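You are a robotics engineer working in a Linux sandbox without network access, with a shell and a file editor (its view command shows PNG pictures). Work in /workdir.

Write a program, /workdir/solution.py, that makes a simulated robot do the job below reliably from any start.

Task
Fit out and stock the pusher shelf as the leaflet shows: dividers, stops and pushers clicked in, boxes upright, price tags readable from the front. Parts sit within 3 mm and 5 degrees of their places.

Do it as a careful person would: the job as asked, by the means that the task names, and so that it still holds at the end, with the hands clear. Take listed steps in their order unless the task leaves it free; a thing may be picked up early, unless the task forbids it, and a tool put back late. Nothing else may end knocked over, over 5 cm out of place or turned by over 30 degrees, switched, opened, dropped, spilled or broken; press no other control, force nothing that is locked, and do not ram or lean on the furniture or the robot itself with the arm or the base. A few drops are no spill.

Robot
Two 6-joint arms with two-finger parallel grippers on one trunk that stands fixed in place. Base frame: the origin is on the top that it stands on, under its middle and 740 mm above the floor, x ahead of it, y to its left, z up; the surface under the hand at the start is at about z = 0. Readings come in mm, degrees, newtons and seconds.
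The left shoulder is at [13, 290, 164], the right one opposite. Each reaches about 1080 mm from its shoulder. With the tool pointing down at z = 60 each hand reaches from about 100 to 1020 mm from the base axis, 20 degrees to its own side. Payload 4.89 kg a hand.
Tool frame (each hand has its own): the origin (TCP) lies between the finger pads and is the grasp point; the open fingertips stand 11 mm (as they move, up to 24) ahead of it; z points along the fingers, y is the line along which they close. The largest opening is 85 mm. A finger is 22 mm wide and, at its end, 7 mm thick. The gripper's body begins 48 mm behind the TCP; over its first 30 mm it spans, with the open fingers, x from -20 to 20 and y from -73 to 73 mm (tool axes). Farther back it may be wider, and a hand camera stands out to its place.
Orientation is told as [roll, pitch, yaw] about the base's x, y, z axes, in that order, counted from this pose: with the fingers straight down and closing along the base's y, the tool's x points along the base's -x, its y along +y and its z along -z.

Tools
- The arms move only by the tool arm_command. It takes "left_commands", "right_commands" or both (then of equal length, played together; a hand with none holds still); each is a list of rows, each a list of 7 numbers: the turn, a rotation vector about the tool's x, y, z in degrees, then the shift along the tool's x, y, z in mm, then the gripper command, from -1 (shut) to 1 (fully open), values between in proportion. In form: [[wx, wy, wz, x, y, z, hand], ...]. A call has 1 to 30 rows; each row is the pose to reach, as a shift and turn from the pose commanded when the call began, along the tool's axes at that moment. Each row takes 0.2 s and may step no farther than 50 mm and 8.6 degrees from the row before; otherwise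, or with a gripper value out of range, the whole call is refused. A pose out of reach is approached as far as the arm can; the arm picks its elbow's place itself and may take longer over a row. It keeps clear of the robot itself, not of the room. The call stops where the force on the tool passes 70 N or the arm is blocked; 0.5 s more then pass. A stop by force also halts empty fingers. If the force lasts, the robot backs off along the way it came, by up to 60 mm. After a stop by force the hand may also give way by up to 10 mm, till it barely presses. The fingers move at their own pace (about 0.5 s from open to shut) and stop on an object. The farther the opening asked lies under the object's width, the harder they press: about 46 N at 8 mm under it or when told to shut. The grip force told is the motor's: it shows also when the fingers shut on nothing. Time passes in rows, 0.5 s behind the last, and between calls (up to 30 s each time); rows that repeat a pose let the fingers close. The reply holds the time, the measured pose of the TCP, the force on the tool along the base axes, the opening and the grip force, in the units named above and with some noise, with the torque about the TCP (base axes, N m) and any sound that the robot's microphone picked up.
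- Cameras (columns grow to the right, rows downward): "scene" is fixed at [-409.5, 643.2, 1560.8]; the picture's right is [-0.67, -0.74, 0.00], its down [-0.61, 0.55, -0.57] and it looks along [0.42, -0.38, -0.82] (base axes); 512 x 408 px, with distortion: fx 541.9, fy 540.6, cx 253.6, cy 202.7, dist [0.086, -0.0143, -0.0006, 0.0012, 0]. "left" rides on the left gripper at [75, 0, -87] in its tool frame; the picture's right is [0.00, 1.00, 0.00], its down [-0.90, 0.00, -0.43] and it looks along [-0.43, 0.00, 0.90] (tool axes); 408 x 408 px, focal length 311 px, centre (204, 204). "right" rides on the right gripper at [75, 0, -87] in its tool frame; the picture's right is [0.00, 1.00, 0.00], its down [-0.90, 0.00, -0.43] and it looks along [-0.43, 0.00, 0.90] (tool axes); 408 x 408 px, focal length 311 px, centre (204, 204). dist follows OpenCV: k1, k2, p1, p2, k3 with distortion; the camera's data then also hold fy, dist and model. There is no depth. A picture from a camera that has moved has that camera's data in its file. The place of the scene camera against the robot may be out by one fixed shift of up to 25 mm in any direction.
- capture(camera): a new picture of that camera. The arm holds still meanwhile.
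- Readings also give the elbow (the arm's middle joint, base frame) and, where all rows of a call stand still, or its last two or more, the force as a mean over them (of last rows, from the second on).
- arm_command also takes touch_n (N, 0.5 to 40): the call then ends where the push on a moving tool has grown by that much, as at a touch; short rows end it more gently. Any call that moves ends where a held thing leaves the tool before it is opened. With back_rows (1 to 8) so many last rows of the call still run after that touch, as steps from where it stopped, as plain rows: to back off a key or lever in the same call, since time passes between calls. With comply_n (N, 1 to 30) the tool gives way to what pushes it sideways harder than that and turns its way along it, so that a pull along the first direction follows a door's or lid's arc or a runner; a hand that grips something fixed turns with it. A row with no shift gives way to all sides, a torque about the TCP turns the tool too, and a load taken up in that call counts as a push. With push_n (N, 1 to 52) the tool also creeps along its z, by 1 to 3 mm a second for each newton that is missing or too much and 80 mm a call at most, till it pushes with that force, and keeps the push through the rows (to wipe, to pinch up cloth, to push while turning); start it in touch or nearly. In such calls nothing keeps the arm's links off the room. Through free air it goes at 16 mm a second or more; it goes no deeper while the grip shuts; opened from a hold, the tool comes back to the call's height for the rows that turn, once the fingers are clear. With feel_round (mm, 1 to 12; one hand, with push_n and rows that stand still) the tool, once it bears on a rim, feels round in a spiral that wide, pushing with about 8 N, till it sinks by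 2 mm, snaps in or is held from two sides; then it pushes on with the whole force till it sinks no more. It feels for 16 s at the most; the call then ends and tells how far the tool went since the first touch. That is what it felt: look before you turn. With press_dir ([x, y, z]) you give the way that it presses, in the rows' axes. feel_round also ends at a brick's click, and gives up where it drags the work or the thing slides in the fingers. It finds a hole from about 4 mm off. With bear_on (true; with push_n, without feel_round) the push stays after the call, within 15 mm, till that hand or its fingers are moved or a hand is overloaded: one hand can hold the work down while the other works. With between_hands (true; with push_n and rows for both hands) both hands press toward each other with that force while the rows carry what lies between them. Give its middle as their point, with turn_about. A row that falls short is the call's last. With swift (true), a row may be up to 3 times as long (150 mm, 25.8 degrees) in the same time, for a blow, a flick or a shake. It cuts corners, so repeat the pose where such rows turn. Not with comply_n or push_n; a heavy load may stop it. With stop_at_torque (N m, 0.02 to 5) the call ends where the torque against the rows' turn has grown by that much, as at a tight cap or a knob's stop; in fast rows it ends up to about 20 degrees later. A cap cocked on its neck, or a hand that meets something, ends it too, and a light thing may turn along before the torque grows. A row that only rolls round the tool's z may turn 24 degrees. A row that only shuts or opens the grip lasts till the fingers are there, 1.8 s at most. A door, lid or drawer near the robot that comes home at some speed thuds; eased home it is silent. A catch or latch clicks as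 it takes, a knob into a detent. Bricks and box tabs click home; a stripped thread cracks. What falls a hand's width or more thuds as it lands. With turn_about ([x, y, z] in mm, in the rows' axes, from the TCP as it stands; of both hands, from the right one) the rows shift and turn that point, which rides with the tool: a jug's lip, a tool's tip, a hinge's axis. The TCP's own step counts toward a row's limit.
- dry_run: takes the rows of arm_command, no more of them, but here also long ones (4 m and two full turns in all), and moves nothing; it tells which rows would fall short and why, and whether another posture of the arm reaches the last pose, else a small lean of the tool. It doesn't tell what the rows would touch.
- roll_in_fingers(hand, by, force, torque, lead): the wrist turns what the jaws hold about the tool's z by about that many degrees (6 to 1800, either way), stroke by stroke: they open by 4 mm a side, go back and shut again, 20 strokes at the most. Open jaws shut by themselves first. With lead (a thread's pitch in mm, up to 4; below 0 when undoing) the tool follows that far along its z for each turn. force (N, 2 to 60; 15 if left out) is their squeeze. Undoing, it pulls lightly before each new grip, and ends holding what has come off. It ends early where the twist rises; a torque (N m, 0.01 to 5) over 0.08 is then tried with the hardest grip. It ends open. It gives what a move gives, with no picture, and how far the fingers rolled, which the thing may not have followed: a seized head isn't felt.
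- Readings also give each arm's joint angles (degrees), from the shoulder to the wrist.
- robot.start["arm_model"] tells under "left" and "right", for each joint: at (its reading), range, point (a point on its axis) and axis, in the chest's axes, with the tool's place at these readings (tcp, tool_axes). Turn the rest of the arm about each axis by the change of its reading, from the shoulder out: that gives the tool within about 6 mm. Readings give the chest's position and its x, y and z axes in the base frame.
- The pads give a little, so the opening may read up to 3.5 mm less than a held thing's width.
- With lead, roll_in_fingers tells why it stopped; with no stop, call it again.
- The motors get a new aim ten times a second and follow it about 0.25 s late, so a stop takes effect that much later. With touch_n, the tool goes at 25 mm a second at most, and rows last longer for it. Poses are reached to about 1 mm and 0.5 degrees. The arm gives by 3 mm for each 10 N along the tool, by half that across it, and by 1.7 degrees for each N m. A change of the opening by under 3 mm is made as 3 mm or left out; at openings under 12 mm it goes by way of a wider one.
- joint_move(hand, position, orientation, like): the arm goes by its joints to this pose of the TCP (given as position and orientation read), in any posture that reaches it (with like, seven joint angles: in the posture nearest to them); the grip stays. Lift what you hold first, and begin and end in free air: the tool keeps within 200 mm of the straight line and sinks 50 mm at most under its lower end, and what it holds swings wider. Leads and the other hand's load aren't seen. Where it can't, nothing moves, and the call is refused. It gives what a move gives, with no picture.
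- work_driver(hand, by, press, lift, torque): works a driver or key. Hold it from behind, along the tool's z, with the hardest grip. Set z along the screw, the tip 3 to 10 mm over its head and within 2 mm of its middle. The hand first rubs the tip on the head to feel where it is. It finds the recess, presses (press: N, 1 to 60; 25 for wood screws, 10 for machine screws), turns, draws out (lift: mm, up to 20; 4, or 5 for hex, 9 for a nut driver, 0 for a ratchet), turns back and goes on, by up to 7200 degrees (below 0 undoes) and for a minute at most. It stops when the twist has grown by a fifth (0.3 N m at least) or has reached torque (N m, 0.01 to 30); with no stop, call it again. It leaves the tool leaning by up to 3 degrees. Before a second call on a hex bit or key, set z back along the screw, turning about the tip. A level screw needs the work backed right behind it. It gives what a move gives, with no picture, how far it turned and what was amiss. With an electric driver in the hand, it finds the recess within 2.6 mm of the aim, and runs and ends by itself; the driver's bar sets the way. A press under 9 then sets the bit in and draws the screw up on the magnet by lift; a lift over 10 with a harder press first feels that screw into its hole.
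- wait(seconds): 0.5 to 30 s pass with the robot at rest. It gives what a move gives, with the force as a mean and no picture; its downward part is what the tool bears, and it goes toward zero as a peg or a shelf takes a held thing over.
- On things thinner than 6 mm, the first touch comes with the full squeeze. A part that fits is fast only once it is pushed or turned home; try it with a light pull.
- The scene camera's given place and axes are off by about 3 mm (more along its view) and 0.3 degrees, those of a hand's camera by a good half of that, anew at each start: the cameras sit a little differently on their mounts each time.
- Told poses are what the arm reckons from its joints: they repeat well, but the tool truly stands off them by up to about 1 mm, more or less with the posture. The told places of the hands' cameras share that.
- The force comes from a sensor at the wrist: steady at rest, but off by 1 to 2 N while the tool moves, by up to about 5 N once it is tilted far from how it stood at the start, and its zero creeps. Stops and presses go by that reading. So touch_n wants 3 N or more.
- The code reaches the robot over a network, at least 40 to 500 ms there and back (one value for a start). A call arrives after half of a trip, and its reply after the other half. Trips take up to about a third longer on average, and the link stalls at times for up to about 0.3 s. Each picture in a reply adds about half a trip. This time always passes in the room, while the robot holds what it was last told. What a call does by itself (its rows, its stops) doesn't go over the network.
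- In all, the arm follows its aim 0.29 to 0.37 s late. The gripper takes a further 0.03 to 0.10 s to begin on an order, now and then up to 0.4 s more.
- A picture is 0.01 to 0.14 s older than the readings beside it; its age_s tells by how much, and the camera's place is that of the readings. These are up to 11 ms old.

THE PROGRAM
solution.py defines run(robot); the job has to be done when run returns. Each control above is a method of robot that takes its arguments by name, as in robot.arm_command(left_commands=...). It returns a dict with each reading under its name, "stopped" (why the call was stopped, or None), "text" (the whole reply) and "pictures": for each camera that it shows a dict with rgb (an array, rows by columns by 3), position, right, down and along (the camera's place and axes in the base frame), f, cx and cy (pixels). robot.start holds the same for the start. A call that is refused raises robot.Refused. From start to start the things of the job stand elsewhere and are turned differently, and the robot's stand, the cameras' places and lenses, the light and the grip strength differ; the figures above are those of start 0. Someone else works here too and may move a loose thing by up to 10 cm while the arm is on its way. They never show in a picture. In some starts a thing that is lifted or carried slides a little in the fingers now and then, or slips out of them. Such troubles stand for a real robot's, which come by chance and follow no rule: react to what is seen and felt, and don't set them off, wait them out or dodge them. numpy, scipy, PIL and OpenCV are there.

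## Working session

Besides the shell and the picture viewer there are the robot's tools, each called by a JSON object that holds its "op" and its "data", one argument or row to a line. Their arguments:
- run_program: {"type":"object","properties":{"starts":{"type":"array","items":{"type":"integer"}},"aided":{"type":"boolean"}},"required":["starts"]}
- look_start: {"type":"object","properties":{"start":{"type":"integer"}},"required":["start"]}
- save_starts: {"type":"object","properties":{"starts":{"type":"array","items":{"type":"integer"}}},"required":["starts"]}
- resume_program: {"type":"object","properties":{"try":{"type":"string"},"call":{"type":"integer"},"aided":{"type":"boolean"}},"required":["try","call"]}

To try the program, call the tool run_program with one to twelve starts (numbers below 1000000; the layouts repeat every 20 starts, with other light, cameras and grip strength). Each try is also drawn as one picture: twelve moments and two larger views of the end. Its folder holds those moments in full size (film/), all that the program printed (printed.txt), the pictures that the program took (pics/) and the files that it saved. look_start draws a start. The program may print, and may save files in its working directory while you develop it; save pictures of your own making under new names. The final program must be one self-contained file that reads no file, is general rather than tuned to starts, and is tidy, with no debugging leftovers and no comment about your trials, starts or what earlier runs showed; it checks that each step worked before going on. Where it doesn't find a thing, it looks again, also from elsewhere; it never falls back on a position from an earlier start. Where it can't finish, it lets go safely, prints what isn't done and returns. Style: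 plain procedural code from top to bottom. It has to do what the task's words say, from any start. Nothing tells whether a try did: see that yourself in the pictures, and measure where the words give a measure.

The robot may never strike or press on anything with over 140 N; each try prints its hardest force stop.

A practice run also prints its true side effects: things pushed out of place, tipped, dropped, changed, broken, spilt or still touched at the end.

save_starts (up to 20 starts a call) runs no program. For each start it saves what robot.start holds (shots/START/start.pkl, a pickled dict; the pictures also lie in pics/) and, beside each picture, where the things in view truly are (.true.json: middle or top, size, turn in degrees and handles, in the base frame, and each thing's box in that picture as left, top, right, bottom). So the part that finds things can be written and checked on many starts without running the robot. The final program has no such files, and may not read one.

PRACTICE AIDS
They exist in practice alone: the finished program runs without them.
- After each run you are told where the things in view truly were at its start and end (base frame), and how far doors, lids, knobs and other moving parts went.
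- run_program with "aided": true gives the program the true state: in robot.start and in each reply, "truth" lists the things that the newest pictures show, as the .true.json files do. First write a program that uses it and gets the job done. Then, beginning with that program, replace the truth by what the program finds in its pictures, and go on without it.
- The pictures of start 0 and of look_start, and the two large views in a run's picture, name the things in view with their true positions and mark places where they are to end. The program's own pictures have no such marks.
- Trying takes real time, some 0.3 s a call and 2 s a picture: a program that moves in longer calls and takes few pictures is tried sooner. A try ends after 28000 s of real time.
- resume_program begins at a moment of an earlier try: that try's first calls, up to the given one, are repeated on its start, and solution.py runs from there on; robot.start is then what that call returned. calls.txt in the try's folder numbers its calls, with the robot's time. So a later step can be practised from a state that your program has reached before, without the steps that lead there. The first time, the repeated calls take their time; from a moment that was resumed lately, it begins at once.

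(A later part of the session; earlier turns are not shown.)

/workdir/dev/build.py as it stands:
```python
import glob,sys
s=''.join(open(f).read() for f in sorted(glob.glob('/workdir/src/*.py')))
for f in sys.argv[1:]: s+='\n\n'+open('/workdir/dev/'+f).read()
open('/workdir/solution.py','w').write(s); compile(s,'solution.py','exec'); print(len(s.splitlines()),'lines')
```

```bash
cd /workdir && sed -n 930,1400p solution.py
```

```text
def body_room(hand, tool, maps, rest):
    """How far the open hand and the wrist keep from their own arm and the rest of the robot; -1 if the arm can't be there."""
    joints = arm_joints(hand, tool)
    if joints is None or under_shoulder(hand, joints[:1]):
        return -1
    arm = arm_capsules(hand, joints)
    axes = np.vstack([np.linspace(start, end, 7) for start, end, _ in arm[4:]])
    shell = np.vstack([axes + shift for shift in ((0, 0, -48), (35, 0, -33), (48, 0, 0))])
    points = np.vstack([hand_points(tool, OPEN)[::17], load_points(hand, tool)[::17]])
    if margin_of(shell, maps) < 4 or max(shell[:, 0].max(), points[:, 0].max()) > world["far edge"] + 20:
        return -1
    return min(room_to(arm[:3] + rest, points), room_to(arm[:3], axes[7:]) - 38, room_to(rest, axes) - 42)


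def legs(start, path, length=46, angle=8):
    """The path cut into steps that are short enough for a row each."""
    poses = []
    for end in path:
        count = int(max(np.divide(gap(start, end), (length, angle)))) + 1
        poses += [between(start, end, (k + 1) / count) for k in range(count)]
        start = end
    return poses


def path_is_clear(hand, start, path, opening, maps, rest):
    before = arm_joints(hand, start)
    least = min(30, *(body_room(hand, pose, maps, rest) - 3 for pose in (start, path[-1])))
    for pose in legs(start, path, 16, 5):
        joints = arm_joints(hand, pose)
        if joints is None or before is not None and abs(joints - before).max() > 25:
            return False
        points = np.vstack([hand_points(pose, opening), load_points(hand, pose)])
        if margin_of(points, maps) < 8 or body_room(hand, pose, maps, rest) < max(least, 15):
            return False
        before = joints
    return True


def raised(pose, height):
    return frame((0, 0, height)) @ pose


def way_out(hand, tool, opening, maps, load, rest):
    """The way from a low pose up to where the hand and its load (points in the tool frame) clear all things, or None.

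    It leads straight up, unless a slanting way keeps farther from the robot's own body.
    """
    rise = CARRY_HEIGHT - np.vstack([hand_points(tool, opening), apply(tool, load) - 15 * UP])[:, 2].min()
    if rise < 1:
        return [tool]
    outward = unit((tool[:3, 3] - ARM_BASE * (1, SIDE[hand], 1)) * (1, 1, 0))
    backward = unit(-tool[:3, 2] * (1, 1, 0) + 0.05 * outward)
    ways = [[raised(tool, rise)]] + [[raised(tool, first), raised(frame(distance * way) @ tool, rise)]
                                     for distance in (50, 110) for first in (60, 25) for way in (backward, outward, np.array([-1, 0, 0]))]
    best = (-np.inf, None)
    for way in ways:
        rooms = np.array([body_room(hand, pose, maps, rest) for pose in legs(tool, way, 25)])
        score = np.mean(np.minimum(rooms - 50, 0))
        if (rooms.min() >= LEAST_ROOM and rooms[-1] >= 27 and score > best[0] + 1
                and margin_of(hand_points(way[-1], OPEN), maps) >= 8
                and all(margin_of(np.vstack([hand_points(pose, opening), apply(pose, load)]), maps) >= 4 for pose in legs(way[0], way[1:], 6))):
            best = (score, way)
        if best[0] > -2:
            break
    return best[1]


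# ---------------------------------------------------------------- moving

class Stuck(Exception):
    """The job can't go on."""


def tool_of(hand):
    return world["offset"][hand] @ tool_pose(world["reply"], hand)


def rest_of(hand):
    other = tool_of(other_of(hand))
    return idle_arm(other_of(hand), other) + [(*apply(other, [(0, 0, -100), (0, 0, 0)]), 45)]


def rows_for(hand, poses):
    grip, turn, rows = np.clip(world["opening"][hand] / 42.5 - 1, -1, 1), np.zeros(3), []
    for step in (inv(world["aim"][hand]) @ pose for pose in poses):
        turn = min((turn_of(step) - whole * unit(turn_of(step)) for whole in (0, 360)), key=lambda option: norm(option - turn))
        rows.append([float(value) for value in (*turn, *step[:3, 3], grip)])
    return {hand + "_commands": rows}


def command(hand, poses, **options):
    """One call. The next one's rows count from between the pose that was asked and the one that was reached."""
    world["reply"] = world["robot"].arm_command(**rows_for(hand, poses), **options)
    distance, angle = gap(tool_of(hand), poses[-1])
    near = distance < 2.5 and angle < 1.5 and not world["reply"]["stopped"] and "push_n" not in options
    world["aim"][hand] = between(poses[-1], tool_of(hand), 0.5) if near else tool_of(hand)
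    return not world["reply"]["stopped"] and distance < 5 and angle < 3


def drive(hand, path, length=46, **options):
    """Follow the path in straight legs, and tell whether the hand got to its end."""
    poses = legs(world["aim"][hand], path, length)
    return all(command(hand, poses[first:first + 21], **options) for first in range(0, len(poses), 21))


def set_opening(hand, opening):
    world["opening"][hand] = opening
    command(hand, [world["aim"][hand]])


def in_reach(hand, path, then):
    """Ask the robot whether the arm can follow the path, and in finer steps the poses after it."""
    far, near = legs(world["aim"][hand], path), legs(path[-1], then, 20)
    near = near[::-(len(near) // 19 + 1)][::-1]
    far = far[::-(len(far) // (30 - len(near)) + 1)][::-1]
    try:
        return "fall short" not in world["robot"].dry_run(**rows_for(hand, far + near))["text"]
    except world["robot"].Refused:
        return False


def routes(hand, start, end):
    """Ways between two high poses: the tool turns as the joints would turn it, on a straight or a swung line, lower or higher."""
    first, last = arm_joints(hand, start), arm_joints(hand, end)
    if first is None or last is None:
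        yield [end]
        return
    count = int(abs(last - first).max() / 20) + 2
    shares = np.linspace(0, 1, count + 1)[1:]
    swung = [arm_chain(hand, first + share * (last - first))[-1] for share in shares]
    for rise, straight, out in itertools.product((0, 60, 150), (True, False), (0, 90)):
        path = []
        for share, pose in zip(shares, swung):
            pose, bulge = pose.copy(), min(1, 3 * share, 3 - 3 * share)
            pose[0 if straight else 2:3, 3] = between(start, end, share)[0 if straight else 2:3, 3]
            pose[:3, 3] += bulge * (rise * UP + out * unit((pose[:3, 3] - ARM_BASE * (1, SIDE[hand], 1)) * (1, 1, 0)))
            path.append(pose)
        yield path


def back_off(hand, poses):
    """After a move along these poses that something has blocked, go back the way it came."""
    if "blocked" in str(world["reply"]["stopped"]):
        drive(hand, poses[np.argmin([gap(pose, tool_of(hand))[0] for pose in poses])::-1])
    return False


def clear_routes(hand, start, end, maps):
    clear = functools.partial(path_is_clear, hand, opening=world["opening"][hand], maps=maps, rest=rest_of(hand))
    return (path for path in routes(hand, start, end) if clear(start, path)) if clear(end, [end]) else ()


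def travel(hand, end, then=(), maps=None):
    """Go to a high pose through free air, by a detour if need be, provided that the poses to follow are in reach as well."""
    start, maps = world["aim"][hand], maps or relief()
    detours = (there + on for via in (frame((400, SIDE[hand] * 330, 340)) @ TOOL_DOWN, park_pose(hand))
               for on, there in zip(clear_routes(hand, via, end, maps), itertools.islice(clear_routes(hand, start, via, maps), 1)))
    for path in itertools.islice(itertools.chain(clear_routes(hand, start, end, maps), detours), 3):
        if in_reach(hand, path, then):
            return drive(hand, path) or back_off(hand, [start] + legs(start, path))
    return False


def rise(hand):
    """Bring a hand up over all things from wherever it is."""
    load = apply(inv(tool_of(hand)), load_points(hand, tool_of(hand)))
    way = way_out(hand, world["aim"][hand], world["opening"][hand], relief(), load, rest_of(hand))
    return drive(hand, way or [raised(world["aim"][hand], 60)])


def park(hand):
    for _ in range(3):
        if gap(tool_of(hand), park_pose(hand))[0] < 10 or travel(hand, park_pose(hand)):
            return
        rise(hand)
    raise Stuck(f"the {hand} arm finds no way back to its side")


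def look(hand):
    view = view_from(hand, world["robot"].capture(camera=hand)["pictures"][hand], world["reply"])
    if hand in world["table colour"]:
        read_colours(view)
    return view


def look_from(hand, stations):
    """Pictures from those of the (camera position, target, heading) stations that the hand can get to."""
    park(other_of(hand))
    if hand not in world["held"]:
        world["opening"][hand] = OPEN
    return [look(hand) for station in stations if travel(hand, camera_over(*station))]


# ---------------------------------------------------------------- choosing a grasp

def tilt_of(tool):
    return np.degrees(np.arccos(np.clip(-tool[2, 2], -1, 1)))


def release_opening(grasp):
    return grasp["width"] + (3 if grasp["kind"] == "box" else 10)


def load_of(grasp):
    return apply(inv(grasp["grip"]), PARTS[grasp["kind"]]["probes"])


def over_shelf(points):
    return (abs(apply(inv(world["shelf"]), points)[..., :2]) < (110, 122)).all(-1).any()


@functools.cache
def grasps_of(kind):
    """Every way to hold a part. grip is the tool's pose in the part's frame."""
    shape, grasps = PARTS[kind], []
    for axis, width, anchors in shape["grips"]:
        closing, tip = np.eye(3)[axis], fingertip(width)[1]
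        centre = anchors[0][axis]
        face = shape["points"][abs(shape["points"][:, axis] - centre - width / 2) < 0.2]
        hand = hand_shape(round(width + 2.5))["points"]
        hand = hand[hand[:, 2] > -85]
        for anchor, angle, depth in itertools.product(anchors, np.arange(0, 360, 7.5), (1, 2.5, 4.5, 7, 10, 15, 20)):
            along = frame(turn=angle * closing)[:3, (axis + 1) % 3]
            grip = frame(anchor + along * (depth - tip))
            grip[:3, :3] = np.column_stack([np.cross(closing, along), closing, along])
            x, _, z = apply(inv(grip), face).T
            area = 2.25 * np.sum((abs(x) < 11) & (z < tip) & (z > tip - 36))
            if area < 25 or depth_in(shape["solids"], apply(grip, hand)).max() > -0.7:
                continue
            cost = 20 / np.sqrt(area) + norm((anchor - shape["middle"])[:2]) / 30
            grasps += [{"kind": kind, "grip": grip @ frame(turn=(0, 0, roll)), "width": width, "cost": cost} for roll in (0, 180)]
    return grasps


def rough_grasps(thing):
    """Ways to shut the fingers on a thing however it lies, though it may turn between them."""
    grasps = []
    for yaw, tilt in itertools.product(range(0, 360, 15), (0, 30, -30, 55, -55)):
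        turn = frame(turn=(0, 0, yaw)) @ frame(turn=(0, tilt, 0)) @ TOOL_DOWN
        x, y, z = apply(inv(turn), points_of(thing)[::3]).T
        for aside, depth in itertools.product(np.ptp(x) * np.array([0, -0.3, 0.3]), (7, 14, 25, 40)):
            off = abs(x - x.mean() - aside)
            tip = z[off < 11].min() + depth
            spanned, beyond = y[(off < 11) & (z < tip)], y[(off < 17) & (z < tip + 6)]
            width = np.ptp(spanned)
            if 2 < width < 70:
                tool = turn @ frame((x.mean() + aside, spanned.min() + width / 2, tip - fingertip(width)[1]))
                cost = (np.ptp(beyond) - width) / 4 + abs(aside) / 20 + 10 / depth
                grasps.append({"kind": thing["kind"], "grip": inv(thing["pose"]) @ tool, "width": width, "cost": cost, "rough": True})
    return grasps


def pick_cost(plan):
    """The cost of taking the thing so, or None where there is no room. Notes the opening to come with."""
    hand, tool, width, maps = plan["hand"], plan["tool"], plan["grasp"]["width"], plan["maps"]
    shut = margin_of(hand_points(tool, width), maps)
    options = []
    for spare in (12, 7) if shut and arm_joints(hand, tool) is not None else ():
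        points = hand_points(tool, width + spare)
        margin = min(shut, margin_of(points, maps))
        if margin and margin_of(points, plan["own"]):
            options.append((4 / margin + 6 / spare - 0.78, width + spare))
    cost, plan["opening"] = min(options, default=(None, None))
    room = body_room(hand, tool, maps, plan["rest"]) if options else -1
    return cost + max(0, 45 - room) / 8 + max(0, 27 - room) / 3 if room >= LEAST_ROOM else None


def lean_cost(grasp, goal):
    tilt = tilt_of(goal @ grasp["grip"])
    most, scale = (40, 30) if over_shelf(goal[:3, 3]) else (66, 50)
    return (tilt / scale) ** 2 if tilt <= most else np.inf


def best_goal(hand, grasp, goals, maps, rest):
    """The cheapest of the (cost, pose) goals at which the hand has room to set the part down and let go."""
    best = (np.inf, None)
    for cost, goal in goals:
        tool = goal @ grasp["grip"]
        cost += lean_cost(grasp, goal)
        if cost >= best[0]:
            continue
        margin = min(margin_of(hand_points(tool, opening), maps) for opening in (grasp["width"], release_opening(grasp)))
        cost += 4 / margin - 0.28 if margin else np.inf
        room = body_room(hand, tool, maps, rest) if cost < best[0] else -1
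        if room >= 35 and cost + max(0, 60 - room) / 10 < best[0]:
            best = (cost + max(0, 60 - room) / 10, goal)
    return best


def goal_cost(plan):
    hand, grasp, maps, rest = plan["hand"], plan["grasp"], plan["maps"], plan["rest"]
    cost, plan["goal"] = best_goal(hand, grasp, plan["goals"], maps, rest)
    if cost < np.inf and way_out(hand, plan["goal"] @ grasp["grip"], release_opening(grasp), maps, load_of(grasp), rest):
        return cost - plan["least"]
    return None


def way_cost(plan):
    plan["way"] = way_out(plan["hand"], plan["tool"], plan["opening"], plan["maps"], load_of(plan["grasp"]), plan["rest"])
    return plan["way"] and len(plan["way"]) - 1


def lies_under_another(thing):
    others = [points_of(other) for other in loose_things() if other is not thing]
    top = cv2.erode(widened(heights(np.vstack(others + [np.zeros((1, 3))])), 2), np.ones((9, 9), np.uint8))
    return not margin_of(points_of(thing) + 6 * UP, [top])


def count_alike(hand, tool, tries):
    """How many of the (hand, pose, angle) tries were made from this place, turned from it by less than their angle."""
    return sum(hand == tried and norm(tool[:3, 3] - pose[:3, 3]) < 15 and gap(tool, pose)[1] < angle for tried, pose, angle in tries)


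def plans_for(things, to, goals_of, rough=False):
    """Ways to take one of the things to the shelf, the table or the other hand, the cheapest first."""
    queue, order = [], itertools.count()
    stages = (pick_cost, handover_cost if to == "hand" else goal_cost, way_cost)
    for thing in things if rough else itertools.filterfalse(lies_under_another, things):
        maps, own = relief(thing), [widened(heights(points_of(thing)), 1)]
        grasps = rough_grasps(thing) if rough else grasps_of(thing["kind"])
        for hand in HANDS:
            goals, rest = goals_of(thing, hand), idle_arm(other_of(hand))
            attitudes = {goal[2, :3].round(2).tobytes(): (cost, goal) for cost, goal in goals[::-1]} if to != "hand" else {}
            for grasp in grasps:
                tool = thing["pose"] @ grasp["grip"]
                if tilt_of(tool) > 66:
                    continue
                least = min((cost + lean_cost(grasp, goal) for cost, goal in attitudes.values()), default=0)
                cost = grasp["cost"] + (tilt_of(tool) / 35) ** 2 + 2.5 * (SIDE[hand] * tool[1, 3] < 0) + least
                cost += 2 * count_alike(hand, tool, world["tried"])
                if goals and cost < np.inf:
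                    queue.append((cost, next(order), 0, {"thing": thing, "hand": hand, "grasp": grasp, "tool": tool, "to": to, "own": own,
                                                         "goals": goals, "least": least, "maps": maps, "rest": rest}))
    heapq.heapify(queue)
    while queue:
        cost, number, stage, plan = heapq.heappop(queue)
        if count_alike(plan["hand"], plan["tool"], world["refused"] + world["failed"]):
            continue
        if stage == len(stages):
            yield {**plan, "cost": cost}
        elif (more := stages[stage](plan)) is not None:
            heapq.heappush(queue, (cost + more, number, stage + 1, plan))


def shelf_goals(kind, place):
    return [(0, world["shelf"] @ frame(place) @ twin) for twin in PARTS[kind]["twins"]]


def free_spots(maps, near, avoid=None):
    """The four best (cost, spot) on the table: free all round, away from its edges and the arms' bases, near the given point."""
    free = cv2.distanceTransform(np.uint8(maps[0] < 2), cv2.DIST_L2, 3)
    spots = np.array(list(itertools.product(range(120, 560, 10), range(-600, 610, 10))))
    inland = cv2.distanceTransform(world["table"], cv2.DIST_L2, 3)[tuple(((spots - GRID_CORNER) / GRID_STEP).astype(int).T)] * GRID_STEP
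    from_base = norm(spots[:, None] - ARM_BASE[:2] * [(1, 1), (1, -1)], axis=2)
    costs = (150 / np.clip(free[tuple((spots - RELIEF_CORNER).T)], 1, 110) + np.maximum(0, 300 - from_base.min(1)) / 25
             + norm(spots - near, axis=1) / 300 + np.maximum(0, 170 - norm(spots, axis=1)) / 15 + np.maximum(0, 140 - inland) ** 2 / 1500)
    if avoid is not None:
        costs += np.maximum(0, 180 - norm(spots - avoid[:2], axis=1)) / 10
    best = []
    for _ in range(4):
        best.append((costs.min(), spots[costs.argmin()]))
        costs[norm(spots - best[-1][1], axis=1) < 70] = np.inf
    return best


def table_goals(thing, hand, attitude="any", avoid=None):
    """Poses on the freest spots of the table: "upright" ones, those "as it lies", or "any" way of lying with the upright ones first."""
    shape, maps, goals = PARTS[thing["kind"]], relief(thing), []
    rests = {(rest @ turn)[2, :3].round(2).tobytes(): rest @ turn for rest in shape["rests"] for turn in shape["alike"]}.values()
    if attitude == "as it lies":
        rests = [raised(thing["pose"], -points_of(thing)[:, 2].min())]
    for (cost, spot), rest, yaw in itertools.product(free_spots(maps, (330, SIDE[hand] * 300), avoid), rests, range(0, 360, 30)):
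        if rest[2, 2] > 0.9 or attitude != "upright":
            goal = frame((*spot, 0), (0, 0, yaw)) @ frame(-apply(rest, shape["middle"]) * (1, 1, 0)) @ rest
            if margin_of(apply(goal, shape["points"][::5]) + 1.6 * UP, maps) >= 14:
                goals.append((cost + 6 * (1 - rest[2, 2]) + abs(np.sin(np.radians(yaw / 2))) * (thing["kind"] == "pusher"), goal))
    return sorted(goals, key=lambda goal: goal[0])


def hanging_goals(held, hand):
    """Poses on the freest spots of the table with the fingers straight down, however the held part then lies."""
    height = max(load_of(held)[:, 2].max(), fingertip(0)[1] + 3)
    return [(cost, frame((*spot, height), (0, 0, yaw)) @ TOOL_DOWN @ inv(held["grip"]))
            for cost, spot in free_spots(relief(), (330, SIDE[hand] * 300)) for yaw in range(0, 360, 45)]


def best_goals(hand, goals_of):
    """Up to five unlike goals for the part in the hand, the best first."""
    held = world["held"][hand]
    goals = goals_of(held, hand)
    for _ in range(5):
        goal = best_goal(hand, held, goals, relief(), idle_arm(other_of(hand)))[1]
        if goal is None:
            return
        yield goal
        goals = [entry for entry in goals if max(np.divide(gap(entry[1], goal), (50, 45))) > 1]


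# ---------------------------------------------------------------- passing a part from hand to hand

def second_grasps(hand, kind, place):
    """The best (cost, grasp) with which this hand could set such a part into its place."""
    maps, rest, goals, found = relief(), idle_arm(other_of(hand)), shelf_goals(kind, place), []
    for cost, _, grasp in sorted((grasp["cost"] + lean_cost(grasp, goals[0][1]), number, grasp) for number, grasp in enumerate(grasps_of(kind))):
        if cost < np.inf and len(found) < 40 and (more := best_goal(hand, grasp, goals, maps, rest)[0]) < np.inf:
            found.append((grasp["cost"] + more, grasp))
    return sorted(found, key=lambda entry: entry[0])


def swept_points(grasp):
    """Points in the part's frame that a hand passes as it comes to this grasp or leaves it."""
    return np.vstack([hand_points(grasp["grip"] @ frame((0, 0, -back)), grasp["width"] + spare)[::2]
                      for back, spare in ((0, 0), (0, 14), (15, 14), (35, 14))])


def meeting_pose(giver, first, second, maps):
    """A pose over a free spot in which both arms can hold the part with these grasps, or None."""
    taker, ways = other_of(giver), (first["grip"][:3, 2], second["grip"][:3, 2])
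    level = Rotation.align_vectors([-UP, (0, -SIDE[giver], 0)], unit(np.array([ways[0] + ways[1], ways[0] - ways[1]])))[0]
    level = frame(turn=level.as_rotvec(degrees=True)) @ frame(-PARTS[first["kind"]]["middle"])
    for (_, spot), height, yaw in itertools.product(free_spots(maps, (330, 0)), (180, 250), (0, 30, -30, 60, -60)):
        pose = frame((*spot, height), (0, 0, yaw)) @ level
        if all(margin_of(hand_points(tool, OPEN), maps) >= 14 and body_room(hand, tool, maps, idle_arm(other_of(hand), pose @ other["grip"])) >= 35
               for hand, own, other in ((giver, first, second), (taker, second, first))
               for tool in (pose @ own["grip"], pose @ own["grip"] @ frame((0, 0, -STANDOFF)))):
            return pose
    return None


def handover_cost(plan):
    """The cost of passing the part on from this grasp, or None. Notes the other hand's grasp and where the hands meet."""
    first, options = plan["grasp"], []
    tree = cKDTree(swept_points(first))
    for cost, second in plan["goals"]:
        if first["grip"][:3, 2] @ second["grip"][:3, 2] < 0.5:
            room = tree.query(swept_points(second), distance_upper_bound=10)[0].min()
            if room > 4:
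                options.append((cost + 20 / min(room, 10) - 2, second))
    for cost, second in sorted(options, key=lambda option: option[0])[:6]:
        plan["second"], plan["goal"] = second, meeting_pose(plan["hand"], first, second, plan["maps"])
        if plan["goal"] is not None:
            return cost
    return None


def choices(loose, place):
    """Lists of plans that bring one of the loose parts nearer to its place, from the most direct to the last resort.

    Whatever lies astray on the shelf is dealt with first.
    """
    kind, colour = loose[0]["kind"], loose[0]["colour"]
    strays = [thing for thing in loose_things() if over_shelf(points_of(thing)) and (thing["kind"], thing["colour"]) != (kind, colour)]
    as_it_lies = functools.partial(table_goals, attitude="as it lies")
    yield plans_for(strays, "table", table_goals)
    yield plans_for(strays, "table", as_it_lies, rough=True)
    loose = [thing for thing in loose if over_shelf(points_of(thing))] or loose
    upright = [thing for thing in loose if thing["pose"][2, 2] > 0.9]
    fresh = [thing for thing in loose if not thing.get("set down")]
    lying = [thing for thing in loose if thing["pose"][2, 2] <= 0.9]
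    yield plans_for(upright, "shelf", lambda thing, hand: shelf_goals(kind, place))
    yield plans_for([thing for thing in upright if not thing.get("set down")] + lying, "table", functools.partial(table_goals, attitude="upright"))
    yield plans_for(lying, "hand", lambda thing, hand: second_grasps(other_of(hand), kind, place))
    yield plans_for(fresh, "table", table_goals)
    for thing in loose:
        tree = cKDTree(points_of(thing)[::5])
        apart = [(tree.query(points_of(other)[::5])[0].min(), other) for other in loose_things() if other is not thing]
        near = [other for distance, other in sorted(apart, key=lambda entry: entry[0]) if distance < (40 if other.get("set down") else 110)]
        for other in [box for hand in HANDS for box in under_shoulder(hand, np.arange(-80, 45, 8))] + near:
            yield plans_for([other], "table", functools.partial(table_goals, avoid=middle_of(thing)))
    yield plans_for(loose, "table", lambda thing, hand: table_goals(thing, hand, avoid=middle_of(thing)))
    yield plans_for(loose, "table", as_it_lies, rough=True)
```

```bash
cd /workdir && sed -n 1400,1897p solution.py
```

```text
    yield plans_for(loose, "table", as_it_lies, rough=True)


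# ---------------------------------------------------------------- finding things

def table_stations(hand):
    stations = (((320, 300, 380), (190, 300, 0)), ((210, 100, 380), (160, 90, 0)), ((330, 0, 430), (330, 0, 0)),
                ((420, 230, 400), (400, 230, 0)), ((440, 450, 400), (420, 450, 0)), ((340, 520, 380), (210, 500, 0)))
    return [(np.multiply(place, (1, SIDE[hand], 1)), np.multiply(target, (1, SIDE[hand], 1)), 0) for place, target in stations]


def stations_round(target, headings, height, aside):
    return [(target + apply(frame(turn=(0, 0, heading)), (-aside, 0, height)), target, heading) for heading in headings]


def survey():
    """Find the shelf, the leaflet and the loose parts, and settle how each camera sits on its hand."""
    views = []
    for hand in HANDS:
        if not travel(hand, camera_over(*table_stations(hand)[0])):
            raise Stuck(f"the {hand} camera can't be brought over the table")
        views.append(look(hand))
        learn_table_colour(hand, views[-1:])
        read_colours(views[-1])
        search(views[-1:], [entry for entry in STOCK if entry[0] == "box"])
    for hand in HANDS:
        views += look_from(hand, table_stations(hand)[1:])
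        learn_table_colour(hand, [view for view in views if view["hand"] == hand])
    for view in views:
        read_colours(view)
    for again in (False, True):
        if again:
            views += look_from("right", stations_round(np.array([350, 0, 0]), (-70, 0, 70), 450, 60))
        shelf = find_footprint(views, (114, 126), SHELF_TOP, (180, -250), (460, 250))
        leaflet = find_footprint(views, (97, 210), 0, (450, -320), (750, 320))
        if shelf is not None and leaflet is not None:
            break
    else:
        raise Stuck("the shelf and the leaflet weren't both found")
    world["leaflet"], world["shelf"], seen_by = leaflet, shelf, {}
    learn_table_outline(views)
    for hand in HANDS[::-1]:
        for height, aside in ((250, 100), (300, 50)):
            views += look_from(hand, stations_round(shelf[:3, 3], SIDE[hand] * np.array([-85, 0, 85, 170]), height, aside))
            seen_by[hand], share = fit_shelf(hand, [view for view in views if view["hand"] == hand], shelf)
            if share > 0.55:
                break
        else:
            raise Stuck(f"the shelf's pockets don't show clearly to the {hand} camera")
    world["shelf"] = between(*seen_by.values(), 0.5)
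    world["shelf"][2, 3] = SHELF_TOP
    for hand in HANDS:
        world["offset"][hand] = world["shelf"] @ inv(seen_by[hand])
        world["aim"][hand] = world["offset"][hand] @ world["aim"][hand]
    del world["fixtures"]
    for place in ((-290, -110, 300), (-240, -150, 260), (-330, -40, 340)):
        seen = look_from("left", [(apply(leaflet, place), apply(leaflet, (-75, -110, 50)), 0)])
        world["lanes"] = seen and read_lane_colours(seen[0])
        if world["lanes"]:
            break
    else:
        raise Stuck("the order of the goods can't be read from the leaflet")
    take_stock(views)


def take_stock(views):
    """Find all loose things anew."""
    world["things"], world["failed"] = [thing for thing in world["things"] if thing["place"]], []
    update(views)
    find_lost(views=views)


def all_found():
    return not any(missing(kind, colour) for kind, colour, _ in STOCK)


def update(views, any_pose=False):
    """Bring the list of loose things in line with new pictures. Tells where things have gone from."""
    left_from = []
    for thing in loose_things():
        seeing = [view for view in views if shows(view, thing)]
        bare = agreement(thing, seeing)[1] if seeing else 0
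        if bare > 0.17:
            moved = fit(thing, seeing)
            if convincing(moved, seeing):
                left_from += [middle_of(thing)] * int(gap(thing["pose"], moved["pose"])[0] > 5)
                thing.update(moved)
            elif bare > 0.3:
                left_from.append(middle_of(thing))
                forget(thing)
    known = len(world["things"])
    search(views, any_pose=any_pose)
    older, new = [thing for thing in world["things"][:known] if not thing["place"]], world["things"][known:]
    for thing in new:
        orient(thing, views)
    for thing in [thing for thing in older if any(overlap(thing, other) for other in new)]:
        left_from.append(middle_of(thing))
        forget(thing)
    return left_from


def forget(thing):
    world["things"] = [other for other in world["things"] if other is not thing]


def find_lost(near=None, views=()):
    """Look for missing things: round the place where they were last, then over the whole table from new sides."""
    views = list(views)
    rounds = [(hand, table_stations(hand)) for hand in HANDS if not views or near is not None]
    rounds += [(hand, stations_round(np.array([x, SIDE[hand] * y, 0]), (-60, 60), 380, 70))
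               for y, x in itertools.product((380, 130), (430, 220)) for hand in HANDS]
    if near is not None:
        hand = HANDS[int(near[1] < 0)] if abs(near[1]) > 200 else world["active"]
        centre = np.array([max(near[0], 160), near[1], 0])
        rounds.sort(key=lambda entry: entry[0] != hand)
        rounds.insert(0, (hand, stations_round(centre, (-60, 0, 60), 350, 0) + stations_round(centre, (-150, 150), 340, 100)))
    for hand, stations in rounds:
        if all_found():
            return
        if hand not in world["held"]:
            views += look_from(hand, stations)
            update(views, any_pose=len(views) > 2)


def sits_right(thing, views):
    seen = seen_by_print(thing, views)
    return seen is not None and any(max(np.divide(gap(seen["pose"], goal), (2.2, 3.5))) < 1
                                    for _, goal in shelf_goals(thing["kind"], thing["place"]))


def inspect_shelf(hand, views=()):
    """Look at the tags and boxes in the shelf from three sides. Those that don't sit right count as loose again."""
    goods = [thing for thing in world["things"] if thing["place"] and thing["kind"] in PRINT_SIZE]
    if goods:
        views = [*views, *look_from(hand, stations_round(apply(world["shelf"], (-30, 0, 60)), (-85, 0, 85), 230, 70))]
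    for thing in [thing for thing in goods if not sits_right(thing, views)]:
        print(f"A {name_of(thing)} doesn't sit right and is put in again.")
        seen = seen_by_print(thing, views)
        thing.update(seen or {}, place=None)
        if seen is None:
            forget(thing)
    if len([thing for thing in world["things"] if thing["kind"] in PRINT_SIZE and over_shelf(points_of(thing))]) < len(goods):
        find_lost(world["shelf"][:3, 3], views)


# ---------------------------------------------------------------- taking and setting down

def name_of(thing):
    return f"{COLOUR_NAMES[thing['colour']]} {thing['kind']}"


def holds(hand, grasp, force=1):
    opening = world["reply"][hand + "_opening"]
    return world["reply"][hand + "_finger_force"] > force and max(1, grasp["width"] - 9.5) < opening < grasp["width"] + 2.5


def shut_fingers(hand, grasp):
    """Grip with the full force. A carton, which a blow would dent, is only touched at first and then squeezed in small steps."""
    opening, carton = world["opening"][hand], grasp["kind"] == "box"
    if carton:
        set_opening(hand, grasp["width"] - 0.3)
    for squeeze in (3.45, 6.6, 9.7) if carton else (10,):
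        set_opening(hand, max(0, grasp["width"] - squeeze))
        if holds(hand, grasp, 4):
            return True
    set_opening(hand, opening)
    return False


def shut_roughly(hand, grasp):
    """Shut the fingers till they bear, on a carton step by step, and note the width that they find."""
    opening = world["opening"][hand]
    for asked in np.arange(grasp["width"] - 0.3, 22, -3.15) if grasp["kind"] == "box" else (0,):
        set_opening(hand, asked)
        grasp["width"] = world["reply"][hand + "_opening"]
        if holds(hand, grasp, 4):
            return True
    set_opening(hand, opening)
    return False


def track(thing, views):
    """Fit the thing that is about to be taken. False if it or another one is no longer where it was."""
    before = thing["pose"]
    gone = update(views[-1:])
    if not gone and any(shows(view, thing) for view in views):
        fitted = refit(thing, views)
        own, bare = agreement(thing, views[-1:])
        if convincing(fitted, views[-1:]):
            thing.update(fitted)
            orient(thing, views)
        elif shows(views[-1], thing) and (own < 0.35 or bare > 0.1 or thing.get("glimpsed")):
            gone = [middle_of(thing)]
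            forget(thing)
    if gone and not all_found():
        rise(views[-1]["hand"])
        find_lost(gone[0], views[-1:])
    distance, angle = gap(before, thing["pose"])
    return not gone and distance < 4 and angle < 5


def take(plan):
    """Look at the thing from high and from low, and lift it. True if it is in the hand.

    A grasp that fails though the thing was seen in its place isn't tried again.
    """
    hand, thing, grasp = plan["hand"], plan["thing"], plan["grasp"]
    way, maps = legs(plan["tool"], plan["way"], 10), relief()
    low = next((k for k in range(3, len(way)) if margin_of(hand_points(way[k], OPEN), maps) >= 8), len(way) - 1)
    views = [look(hand)]
    if not track(thing, views):
        return False
    came_down = drive(hand, [*way[low + 1::4][::-1], way[low]])
    if not came_down or track(thing, views + [look(hand)]):
        if came_down and close_on(hand, thing, grasp, plan["opening"], [plan["tool"]] + way[:low + 1]):
            return lift(hand, plan["way"])
        world["failed"].append((hand, plan["tool"], 12))
    nearest = np.argmin([gap(pose, tool_of(hand))[0] for pose in way])
    if gap(way[nearest], tool_of(hand))[0] < 15:
        drive(hand, way[nearest::4] + way[-1:])
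    rise(hand)
    return False


def close_on(hand, thing, grasp, opening, way):
    """Feel down the way, shifted to where the thing was last seen, and shut the fingers on it."""
    way = [thing["pose"] @ grasp["grip"] @ inv(way[0]) @ pose for pose in way[::-1]]
    set_opening(hand, opening)
    drive(hand, way[:1])
    drive(hand, way[1:], touch_n=7)
    if gap(tool_of(hand), way[-1])[0] < 3:
        reached = tool_of(hand)
        if (shut_roughly if "rough" in grasp else shut_fingers)(hand, grasp):
            off = inv(way[-1]) @ reached
            grip = grasp["grip"] @ frame(off[:3, 3] * (1, 0, 1), turn_of(off) * (0, 1, 0))
            world["held"][hand] = {**grasp, "grip": grip, "colour": thing["colour"]}
            forget(thing)
            return True
    drive(hand, way[::-3] + way[:1])
    return False


def lift(hand, way):
    drive(hand, [raised(world["aim"][hand], 16)], 8) and drive(hand, way, 30)
    return still_held(hand)


def still_held(hand):
    """Whether the hand still has its part. If not, the part is looked for, and what it may have hit is looked over."""
    if holds(hand, world["held"][hand]):
        return True
    held, near = world["held"].pop(hand), tool_of(hand)[:3, 3]
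    print(f"The {name_of(held)} slipped out of the {hand} hand.")
    set_opening(hand, release_opening(held))
    rise(hand)
    find_lost(near)
    if norm((near - world["shelf"][:3, 3])[:2]) < 280:
        inspect_shelf(hand)
    return False


def bring_over(hand, goal):
    """Carry the held part over its goal. Gives the way up from there, or None."""
    held, maps = world["held"][hand], relief()
    tool = goal @ held["grip"]
    way = way_out(hand, tool, release_opening(held), maps, load_of(held), idle_arm(other_of(hand)))
    return way if way and travel(hand, way[-1], [*way[-2::-1], tool], maps) else None


def lower(hand, goal, way):
    """Lower the held part till it bears, by feel wherever it may hang lower than it should. Tells how far above its goal it stops."""
    held, maps = world["held"][hand], relief()
    tool = goal @ held["grip"]
    free = next((height for height in range(6, 130, 8) if margin_of(load_points(hand, raised(tool, height)), maps) >= 8
                 and margin_of(hand_points(raised(tool, height), held["width"]), maps) >= 8), 130)
    if drive(hand, [*way[-2::-1], raised(tool, min(free + SLIDE, way[0][2, 3] - tool[2, 3]))], 35):
        drive(hand, [raised(tool, 9)], 10, touch_n=4) and drive(hand, [raised(tool, -1.5)], 2.5, touch_n=4)
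    return height_over(hand, goal)


def height_over(hand, goal):
    return tool_of(hand)[2, 3] - (goal @ world["held"][hand]["grip"])[2, 3]


def heard_click():
    return "snap" in str(world["reply"].get("heard"))


def push_home(hand, goal, force):
    """Push the held part into its pocket, feeling round for it if the part may stand on the rim."""
    down = [float(value) for value in -world["aim"][hand][2, :3]]
    if not heard_click() and height_over(hand, goal) > POCKET_DEPTH - 2:
        command(hand, [world["aim"][hand]] * 10, push_n=force, feel_round=4, press_dir=down)
    if not heard_click() and holds(hand, world["held"][hand]):
        command(hand, [world["aim"][hand]] * 10, push_n=force, press_dir=down)
    return heard_click()


def let_go(hand, pose, place, way):
    held = world["held"].pop(hand)
    thing = {"kind": held["kind"], "colour": held["colour"], "pose": pose, "place": place, "set down": True}
    world["things"].append(thing)
    set_opening(hand, release_opening(held))
    shift = tool_of(hand)[:3, 3] - (pose @ held["grip"])[:3, 3]
    drive(hand, [frame(shift * (1, 1, 0)) @ pose for pose in way], 30)
    return thing


def put_on_table(hand, planned=()):
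    """Set the held part down on a free spot: as planned, else upright if the grip allows, at worst just as it hangs."""
    held = world["held"][hand]
    resting = itertools.chain(planned, best_goals(hand, table_goals))
    for goals, may_turn in ((resting, "rough" in held), (best_goals(hand, hanging_goals), True)):
        for goal in goals:
            way = bring_over(hand, goal)
            if way and holds(hand, held):
                lower(hand, goal, way)
            if not still_held(hand):
                return
            if way:
                thing = let_go(hand, goal, None, way)
                if may_turn:
                    forget(thing)
                    find_lost(goal[:3, 3])
                return
    raise Stuck(f"there is no spot for the {name_of(held)}")


def put_in_shelf(hand, place):
    """Bring the held part to its place in the shelf, or else back to the table.

    Tags and boxes are set in and then looked at; all other parts have to click.
    """
    held = world["held"][hand]
    goals = [(gap(tool_of(hand), goal @ held["grip"])[1] / 400, goal) for _, goal in shelf_goals(held["kind"], place)]
    goal = best_goal(hand, held, goals, relief(), idle_arm(other_of(hand)))[1]
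    goal = min(goals, key=lambda entry: entry[0])[1] if goal is None else goal
    way = bring_over(hand, goal)
    if way and holds(hand, held):
        if lower(hand, goal, way) < SLIDE and holds(hand, held):
            if held["kind"] == "tag" and height_over(hand, goal) > 2:
                push_home(hand, goal, 12)
            if held["kind"] in PRINT_SIZE:
                seated = held["kind"] == "box" or height_over(hand, goal) < 2
                thing = let_go(hand, goal, place if seated else None, way)
                set_opening(hand, OPEN)
                view = look(hand)
                if seated and (print_offset(thing, view) is None or not sits_right(thing, [view])):
                    inspect_shelf(hand, [view])
                return
            if push_home(hand, goal, 48):
                let_go(hand, goal, place, way)
                return
        drive(hand, way, 30)
    if still_held(hand):
        put_on_table(hand)


def slide_of(hand, thing):
    """How far (mm or degrees) both cameras show the held thing to have slid between the pads. Its pose and grip are noted anew."""
    views = [look(either) for either in HANDS]
    seen = fit(thing, views, (0, 2, 4), (12, 8, 5, 3, 2), tool_of(hand))
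    slide = max(gap(seen["pose"], thing["pose"]))
    if slide < 4 or seen["matched"] < 30 or not convincing(seen, views):
        return 0
    thing["pose"], world["held"][hand]["grip"] = seen["pose"], inv(seen["pose"]) @ tool_of(hand)
    return slide


def hand_over(giver, goal, grasp):
    """Hold the part out and take it with the other hand. True if that hand has it then."""
    taker, held = other_of(giver), world["held"][giver]
    if not travel(giver, goal @ held["grip"]) or not holds(giver, held):
        return False
    thing = {**held, "pose": tool_of(giver) @ inv(held["grip"])}
    way = [thing["pose"] @ grasp["grip"] @ frame((0, 0, -back)) for back in (0, 20, 40, STANDOFF)]
    world["opening"][taker] = OPEN
    passed = (travel(taker, way[-1], way[:1]) and holds(giver, held) and slide_of(giver, thing) < 10
              and close_on(taker, thing, grasp, grasp["width"] + 14, way))
    if passed:
        del world["held"][giver]
        set_opening(giver, release_opening(held))
        drive(giver, [world["aim"][giver] @ frame((0, 0, -STANDOFF))], 25)
    park(giver if passed else taker)
    return passed


# ---------------------------------------------------------------- the job

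def start_on(loose, place):
    """Bring a hand over a thing for the best plan that the arm can follow. Gives that plan, or None."""
    world["refused"] = []
    for plans in choices(loose, place):
        for plan in itertools.islice(plans, 20):
            hand, way = plan["hand"], plan["way"]
            park(other_of(hand))
            world["opening"][hand], world["active"] = OPEN, hand
            if travel(hand, way[-1], [*way[-2::-1], plan["tool"]]):
                return plan
            world["refused"].append((hand, plan["tool"], 5))
    return None


def next_plan(kind, colour, place):
    """Start on a plan for such a part. If it is missing or out of reach, all loose things are looked for anew."""
    for anew in (False, True, True):
        if anew:
            take_stock([view for hand in HANDS for view in look_from(hand, table_stations(hand))])
        loose = [thing for thing in loose_things() if (thing["kind"], thing["colour"]) == (kind, colour)]
        if loose and (plan := start_on(loose, place)):
            return plan
    raise Stuck(f"no {COLOUR_NAMES[colour]} {kind} " + ("can be got at" if loose else "can be found"))


def advance(kind, colour, place):
    """Take one thing and bring it where it helps most to get such a part to this place in the shelf."""
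    plan = next_plan(kind, colour, place)
    hand = plan["hand"]
    world["tried"].append((hand, plan["tool"], 20))
    if not take(plan):
        return
    if plan["to"] == "hand" and hand_over(hand, plan["goal"], plan["second"]):
        hand = world["active"] = other_of(hand)
    if not still_held(hand):
        return
    if plan["to"] == "shelf" or hand != plan["hand"]:
        put_in_shelf(hand, place)
    else:
        put_on_table(hand, [plan["goal"]] if plan["to"] == "table" else [])


def steps():
    """The leaflet's steps in their order: kind, colour and place in the shelf."""
    goods = list(zip(world["lanes"], LANES))
    return ([("divider", WHITE, (26, wall, -POCKET_DEPTH)) for wall in LANE_WALLS[::-1]]
            + [("tag", colour, (-91, lane, -POCKET_DEPTH)) for colour, lane in goods]
            + [("stop", ORANGE, (-46, lane, -POCKET_DEPTH)) for lane in LANES]
            + [("box", goods[lane][0], (row, LANES[lane], 0)) for row in (-27, 6) for lane in (0, 2, 1)]
            + [("pusher", BLACK, (47, lane, -POCKET_DEPTH)) for lane in LANES])


def open_steps():
    filled = [thing["place"] for thing in world["things"]]
    return [step for step in steps() if step[2] not in filled]


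def stock_shelf():
    """Work on the first step that is open till none is left. The shelf is looked over before the pushers go in, and at the end."""
    tries = {step: [] for step in steps()}
    while open_steps():
        kind, colour, place = step = open_steps()[0]
        world["tried"] = tries[step]
        if len(tries[step]) == 16:
            raise Stuck(f"no {COLOUR_NAMES[colour]} {kind} could be brought to its place")
        advance(kind, colour, place)
        if not open_steps() or (kind, open_steps()[0][0]) == ("box", "pusher"):
            inspect_shelf(world["active"])


def begin(robot):
    world.clear()
    world.update({"robot": robot, "reply": robot.start, "aim": {hand: tool_pose(robot.start, hand) for hand in HANDS},
                  "opening": dict.fromkeys(HANDS, OPEN), "mount": dict.fromkeys(HANDS, np.eye(4)),
                  "offset": dict.fromkeys(HANDS, np.eye(4)), "table colour": {}, "far edge": np.inf, "shelf": NOWHERE,
                  "leaflet": NOWHERE, "lanes": None, "things": [], "held": {}, "active": "left"})
    for hand in HANDS:
        drive(hand, [raised(tool_of(hand), max(0, 340 - tool_of(hand)[2, 3]))])


def withdraw(hand):
    """Set down what the hand may still hold, on what is right under it if there is no better spot, and take the arm aside."""
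    with contextlib.suppress(Stuck):
        if hand in world["held"]:
            put_on_table(hand)
    if hand in world["held"]:
        high = world["aim"][hand]
        if not drive(hand, [raised(high, -high[2, 3])], 10, touch_n=4):
            set_opening(hand, release_opening(world["held"].pop(hand)))
        drive(hand, [high], 30)
    park(hand)


def run(robot):
    try:
        begin(robot)
        survey()
        stock_shelf()
    except (Stuck, robot.Refused) as reason:
        print("Stopped:", reason)
    for hand in sorted(HANDS, key=lambda hand: hand not in world["held"]):
        try:
            withdraw(hand)
        except (Stuck, robot.Refused) as reason:
            print("Not done: clearing the hand:", reason)
    if not world["lanes"]:
        print("Not done: the whole job.")
    for kind, colour, (x, y, _) in open_steps() if world["lanes"] else ():
        print(f"Not done: the {COLOUR_NAMES[colour]} {kind} {x:+.0f} mm back and {y:+.0f} mm left of the shelf's middle.")
```

```bash
cd /workdir && cp -r src data/src_030 && python3 dev/build.py x_log.py && wc -l solution.py && python3 -c "import ast;ast.parse(open('solution.py').read())" && cat dev/x_log.py | head -120
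```

```text
1979 lines
1979 solution.py
import pickle,time,traceback
_T0=time.time(); _N=[0]
def _desc(t):
    m=middle_of(t); P=t['pose']
    return f"{COLOUR_NAMES[t['colour']]} {t['kind']} ({m[0]:.1f},{m[1]:.1f},{m[2]:.1f}) yaw {np.degrees(np.arctan2(P[1,0],P[0,0])) if abs(P[2,0])<.7 else np.degrees(np.arctan2(-P[0,1],P[1,1])):.1f} tilt {np.degrees(np.arccos(np.clip(P[2,2],-1,1))):.0f} n{t.get('matched')} s{t.get('support',0):.2f}"
_LOG=open('log.txt','w')
def _log(*a): print(f"[{world['reply']['clock']:.0f}s c{_CALLS[0]}]",*a,flush=True,file=_LOG)
_CALLS=[0]; _truths=[]
def _save(name,*extra):
    _N[0]+=1
    slim=lambda e:{k:v for k,v in e.items() if k not in('shades','label')} if isinstance(e,dict) else [slim(x) for x in e] if isinstance(e,list) else e
    pickle.dump(({k:v for k,v in world.items() if k not in('robot','fixtures')},*[slim(e) for e in extra]),open(f'{_N[0]:03d}_{name}.pkl','wb'))
    return _N[0]
class _Rob:
    def __init__(s,r): s.r=r; s.start=r.start; s.Refused=r.Refused; s.f=open('moves.txt','w')
    def __getattr__(s,n):
        def call(**k):
            r=getattr(s.r,n)(**k); _CALLS[0]+=1
            if n=='capture': _truths.append(r.get('truth')); _truth[0]=[e for T in _truths[-3:][::-1] if T for e in (T.get('things') if isinstance(T,dict) else T)]
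            if n=='arm_command':
                h='left' if 'left_commands' in k else 'right'
                print(_CALLS[0],r['clock'],h,len(k[h+'_commands']),np.round(k[h+'_commands'][-1],2).tolist(),{a:b for a,b in k.items() if 'commands' not in a},'->',r[h+'_position'],r[h+'_orientation'],'F',r[h+'_contact_force'],'T',r[h+'_wrist_torque'],'o',r[h+'_opening'],r[h+'_finger_force'],r.get('heard'),(r['stopped'] or '')[:200],file=s.f,flush=True)
                if r.get('heard'): print('      heard',r['heard'],file=_LOG)
                if r['stopped'] and 'changed by as much' not in r['stopped']: print('      stopped:',r['stopped'][:160],file=_LOG)
            else: print(_CALLS[0],n,r['text'][:200].replace('\n',' ') if n=='dry_run' else '',file=s.f,flush=True)
            return r
        return call
def _wrap(name,before=None,after=None):
    f=globals().get(name)
    if f is None: return
    def g(*a,**k):
        c=before(*a,**k) if before else None
        r=f(*a,**k)
        if after: after(r,*a,**k)
        return r
    globals()[name]=g
def _plan(p):
    g=p['grasp']; return f"{p['hand']}>{p['to']} {_desc(p['thing'])} w{g['width']:.0f} open{p['opening']:.0f} tilt {tilt_of(p['thing']['pose']@g['grip']):.0f}->{tilt_of(p['goal']@g['grip']):.0f} tip{apply(g['grip'],(0,0,fingertip(g['width'])[1])).round(1)} way{len(p['way'])}{' ROUGH' if 'rough' in g else ''} cost {p['cost']:.1f}"
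def _rel(a,b):
    d=inv(a)@b; return f"{d[:3,3].round(1)} {turn_of(d).round(1)}"
_last=[None]; _truth=[None]
def _true(t,h=None):
    T=_truth[0]; T=T.get('things') if isinstance(T,dict) else T
    if not T: return ''
    pose=t['pose'] if h is None else tool_of(h)@inv(world['held'][h]['grip']); m=apply(pose,PARTS[t['kind']]['middle'])
    T=[e for e in T if t['kind'] in e['name']]
    if not T: return ''
    n=min(T,key=lambda e:norm(np.array(e['centre'])-m)); d=(np.array(n['centre'])-m)@pose[:3,:3]
    return f"TRUE {d.round(0)} yaw {(n['yaw']+90-np.degrees(np.arctan2(pose[1,0],pose[0,0]))+90)%180-90:.0f} tilt {n['tilt']}/{np.degrees(np.arccos(np.clip(pose[2,2],-1,1))):.0f}"

_views=[]; _wrap('look',after=lambda r,h:(_views.append(r),_views.__delitem__(slice(0,-3))))
_wrap('survey',after=lambda r:(_log('survey',len(world['things']),world['lanes'],world['shelf'][:3,3].round(2),turn_of(world['shelf'])[2].round(2),apply(world['offset']['left'],world['shelf'][:3,3]).round(1)),_save('survey')))
_wrap('advance',before=lambda k,c,p:len(world['tried']) or _log('FILL',k,COLOUR_NAMES[c],p,f'real {time.time()-_T0:.0f}'))
_wrap('take',before=lambda p:_log('  take',_plan(p)),after=lambda r,p:_log('  take ->',r,world['reply'][p['hand']+'_opening'],world['reply'][p['hand']+'_finger_force']))
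_wrap('track',after=lambda r,t,v:_log('    track',r,_desc(t),*([] if r else [_save('track',t,v)])))
_wrap('find_lost',before=lambda *a,**k:all_found() or _log('    find_lost',[(k,c) for k,c,_ in STOCK if missing(k,c)]))
_search=search
def search(views,stock=STOCK,any_pose=False):
    n=len(world['things']); t0=time.process_time(); go=any_pose and not all_found()
    k=_save('search',None,views,_truths[-len(views):]) if go else None
    _search(views,stock,any_pose)
    if go or (world.get('tried') is not None and len(world['things'])>n): _log('    search',k,len(views),f'{time.process_time()-t0:.0f}s',[_desc(t)+(' LEAN ' if t.get('leaning') else ' ')+_true(t) for t in world['things'][n:]])
_slide_of=slide_of
def slide_of(h,t):
    t0=dict(t); r=_slide_of(h,t)
    v=_views[-2:]; s=fit(t0,v,(0,2,4),(12,8,5,3,2),tool_of(h)); _log('    has_slid',round(r,1),_rel(t0['pose'],s['pose']),s['matched'],round(s['support'],2),convincing(s,v),_save('slid',t0,v),_true(t))
    return r
def _sits(r,t,v):
    s=seen_by_print(t,v); _log('    sits',r,name_of(t),len(v),s and _rel(t['pose'],s['pose']),_true(t),*([] if r else [_save('sits',t,v)]))
_wrap('sits_right',after=_sits)
_wrap('lower',after=lambda r,h,g,w:_log('    lower',round(r,1),world['reply'][h+'_contact_force']))
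_wrap('push_home',after=lambda r,h,g,f:_log('    click',r,_rel(g,tool_of(h)@inv(world['held'][h]['grip'])),world['reply'][h+'_contact_force']))
_wrap('put_on_table',before=lambda h,g=():_log('  put_on_table',g[0][:3,3].round() if g else None))
_wrap('hand_over',after=lambda r,*a:_log('  hand_over',r))
_wrap('start_on',after=lambda r,l,p:r or _log('  NO PLAN',_save('noplan',l,p)))
_run=run
def run(robot):
    try: _run(_Rob(robot))
    except Exception: print(traceback.format_exc()[-400:]); _log(traceback.format_exc()); _save('crash')
    _log('END',f'real {time.time()-_T0:.0f} cpu {time.process_time():.0f}')
```

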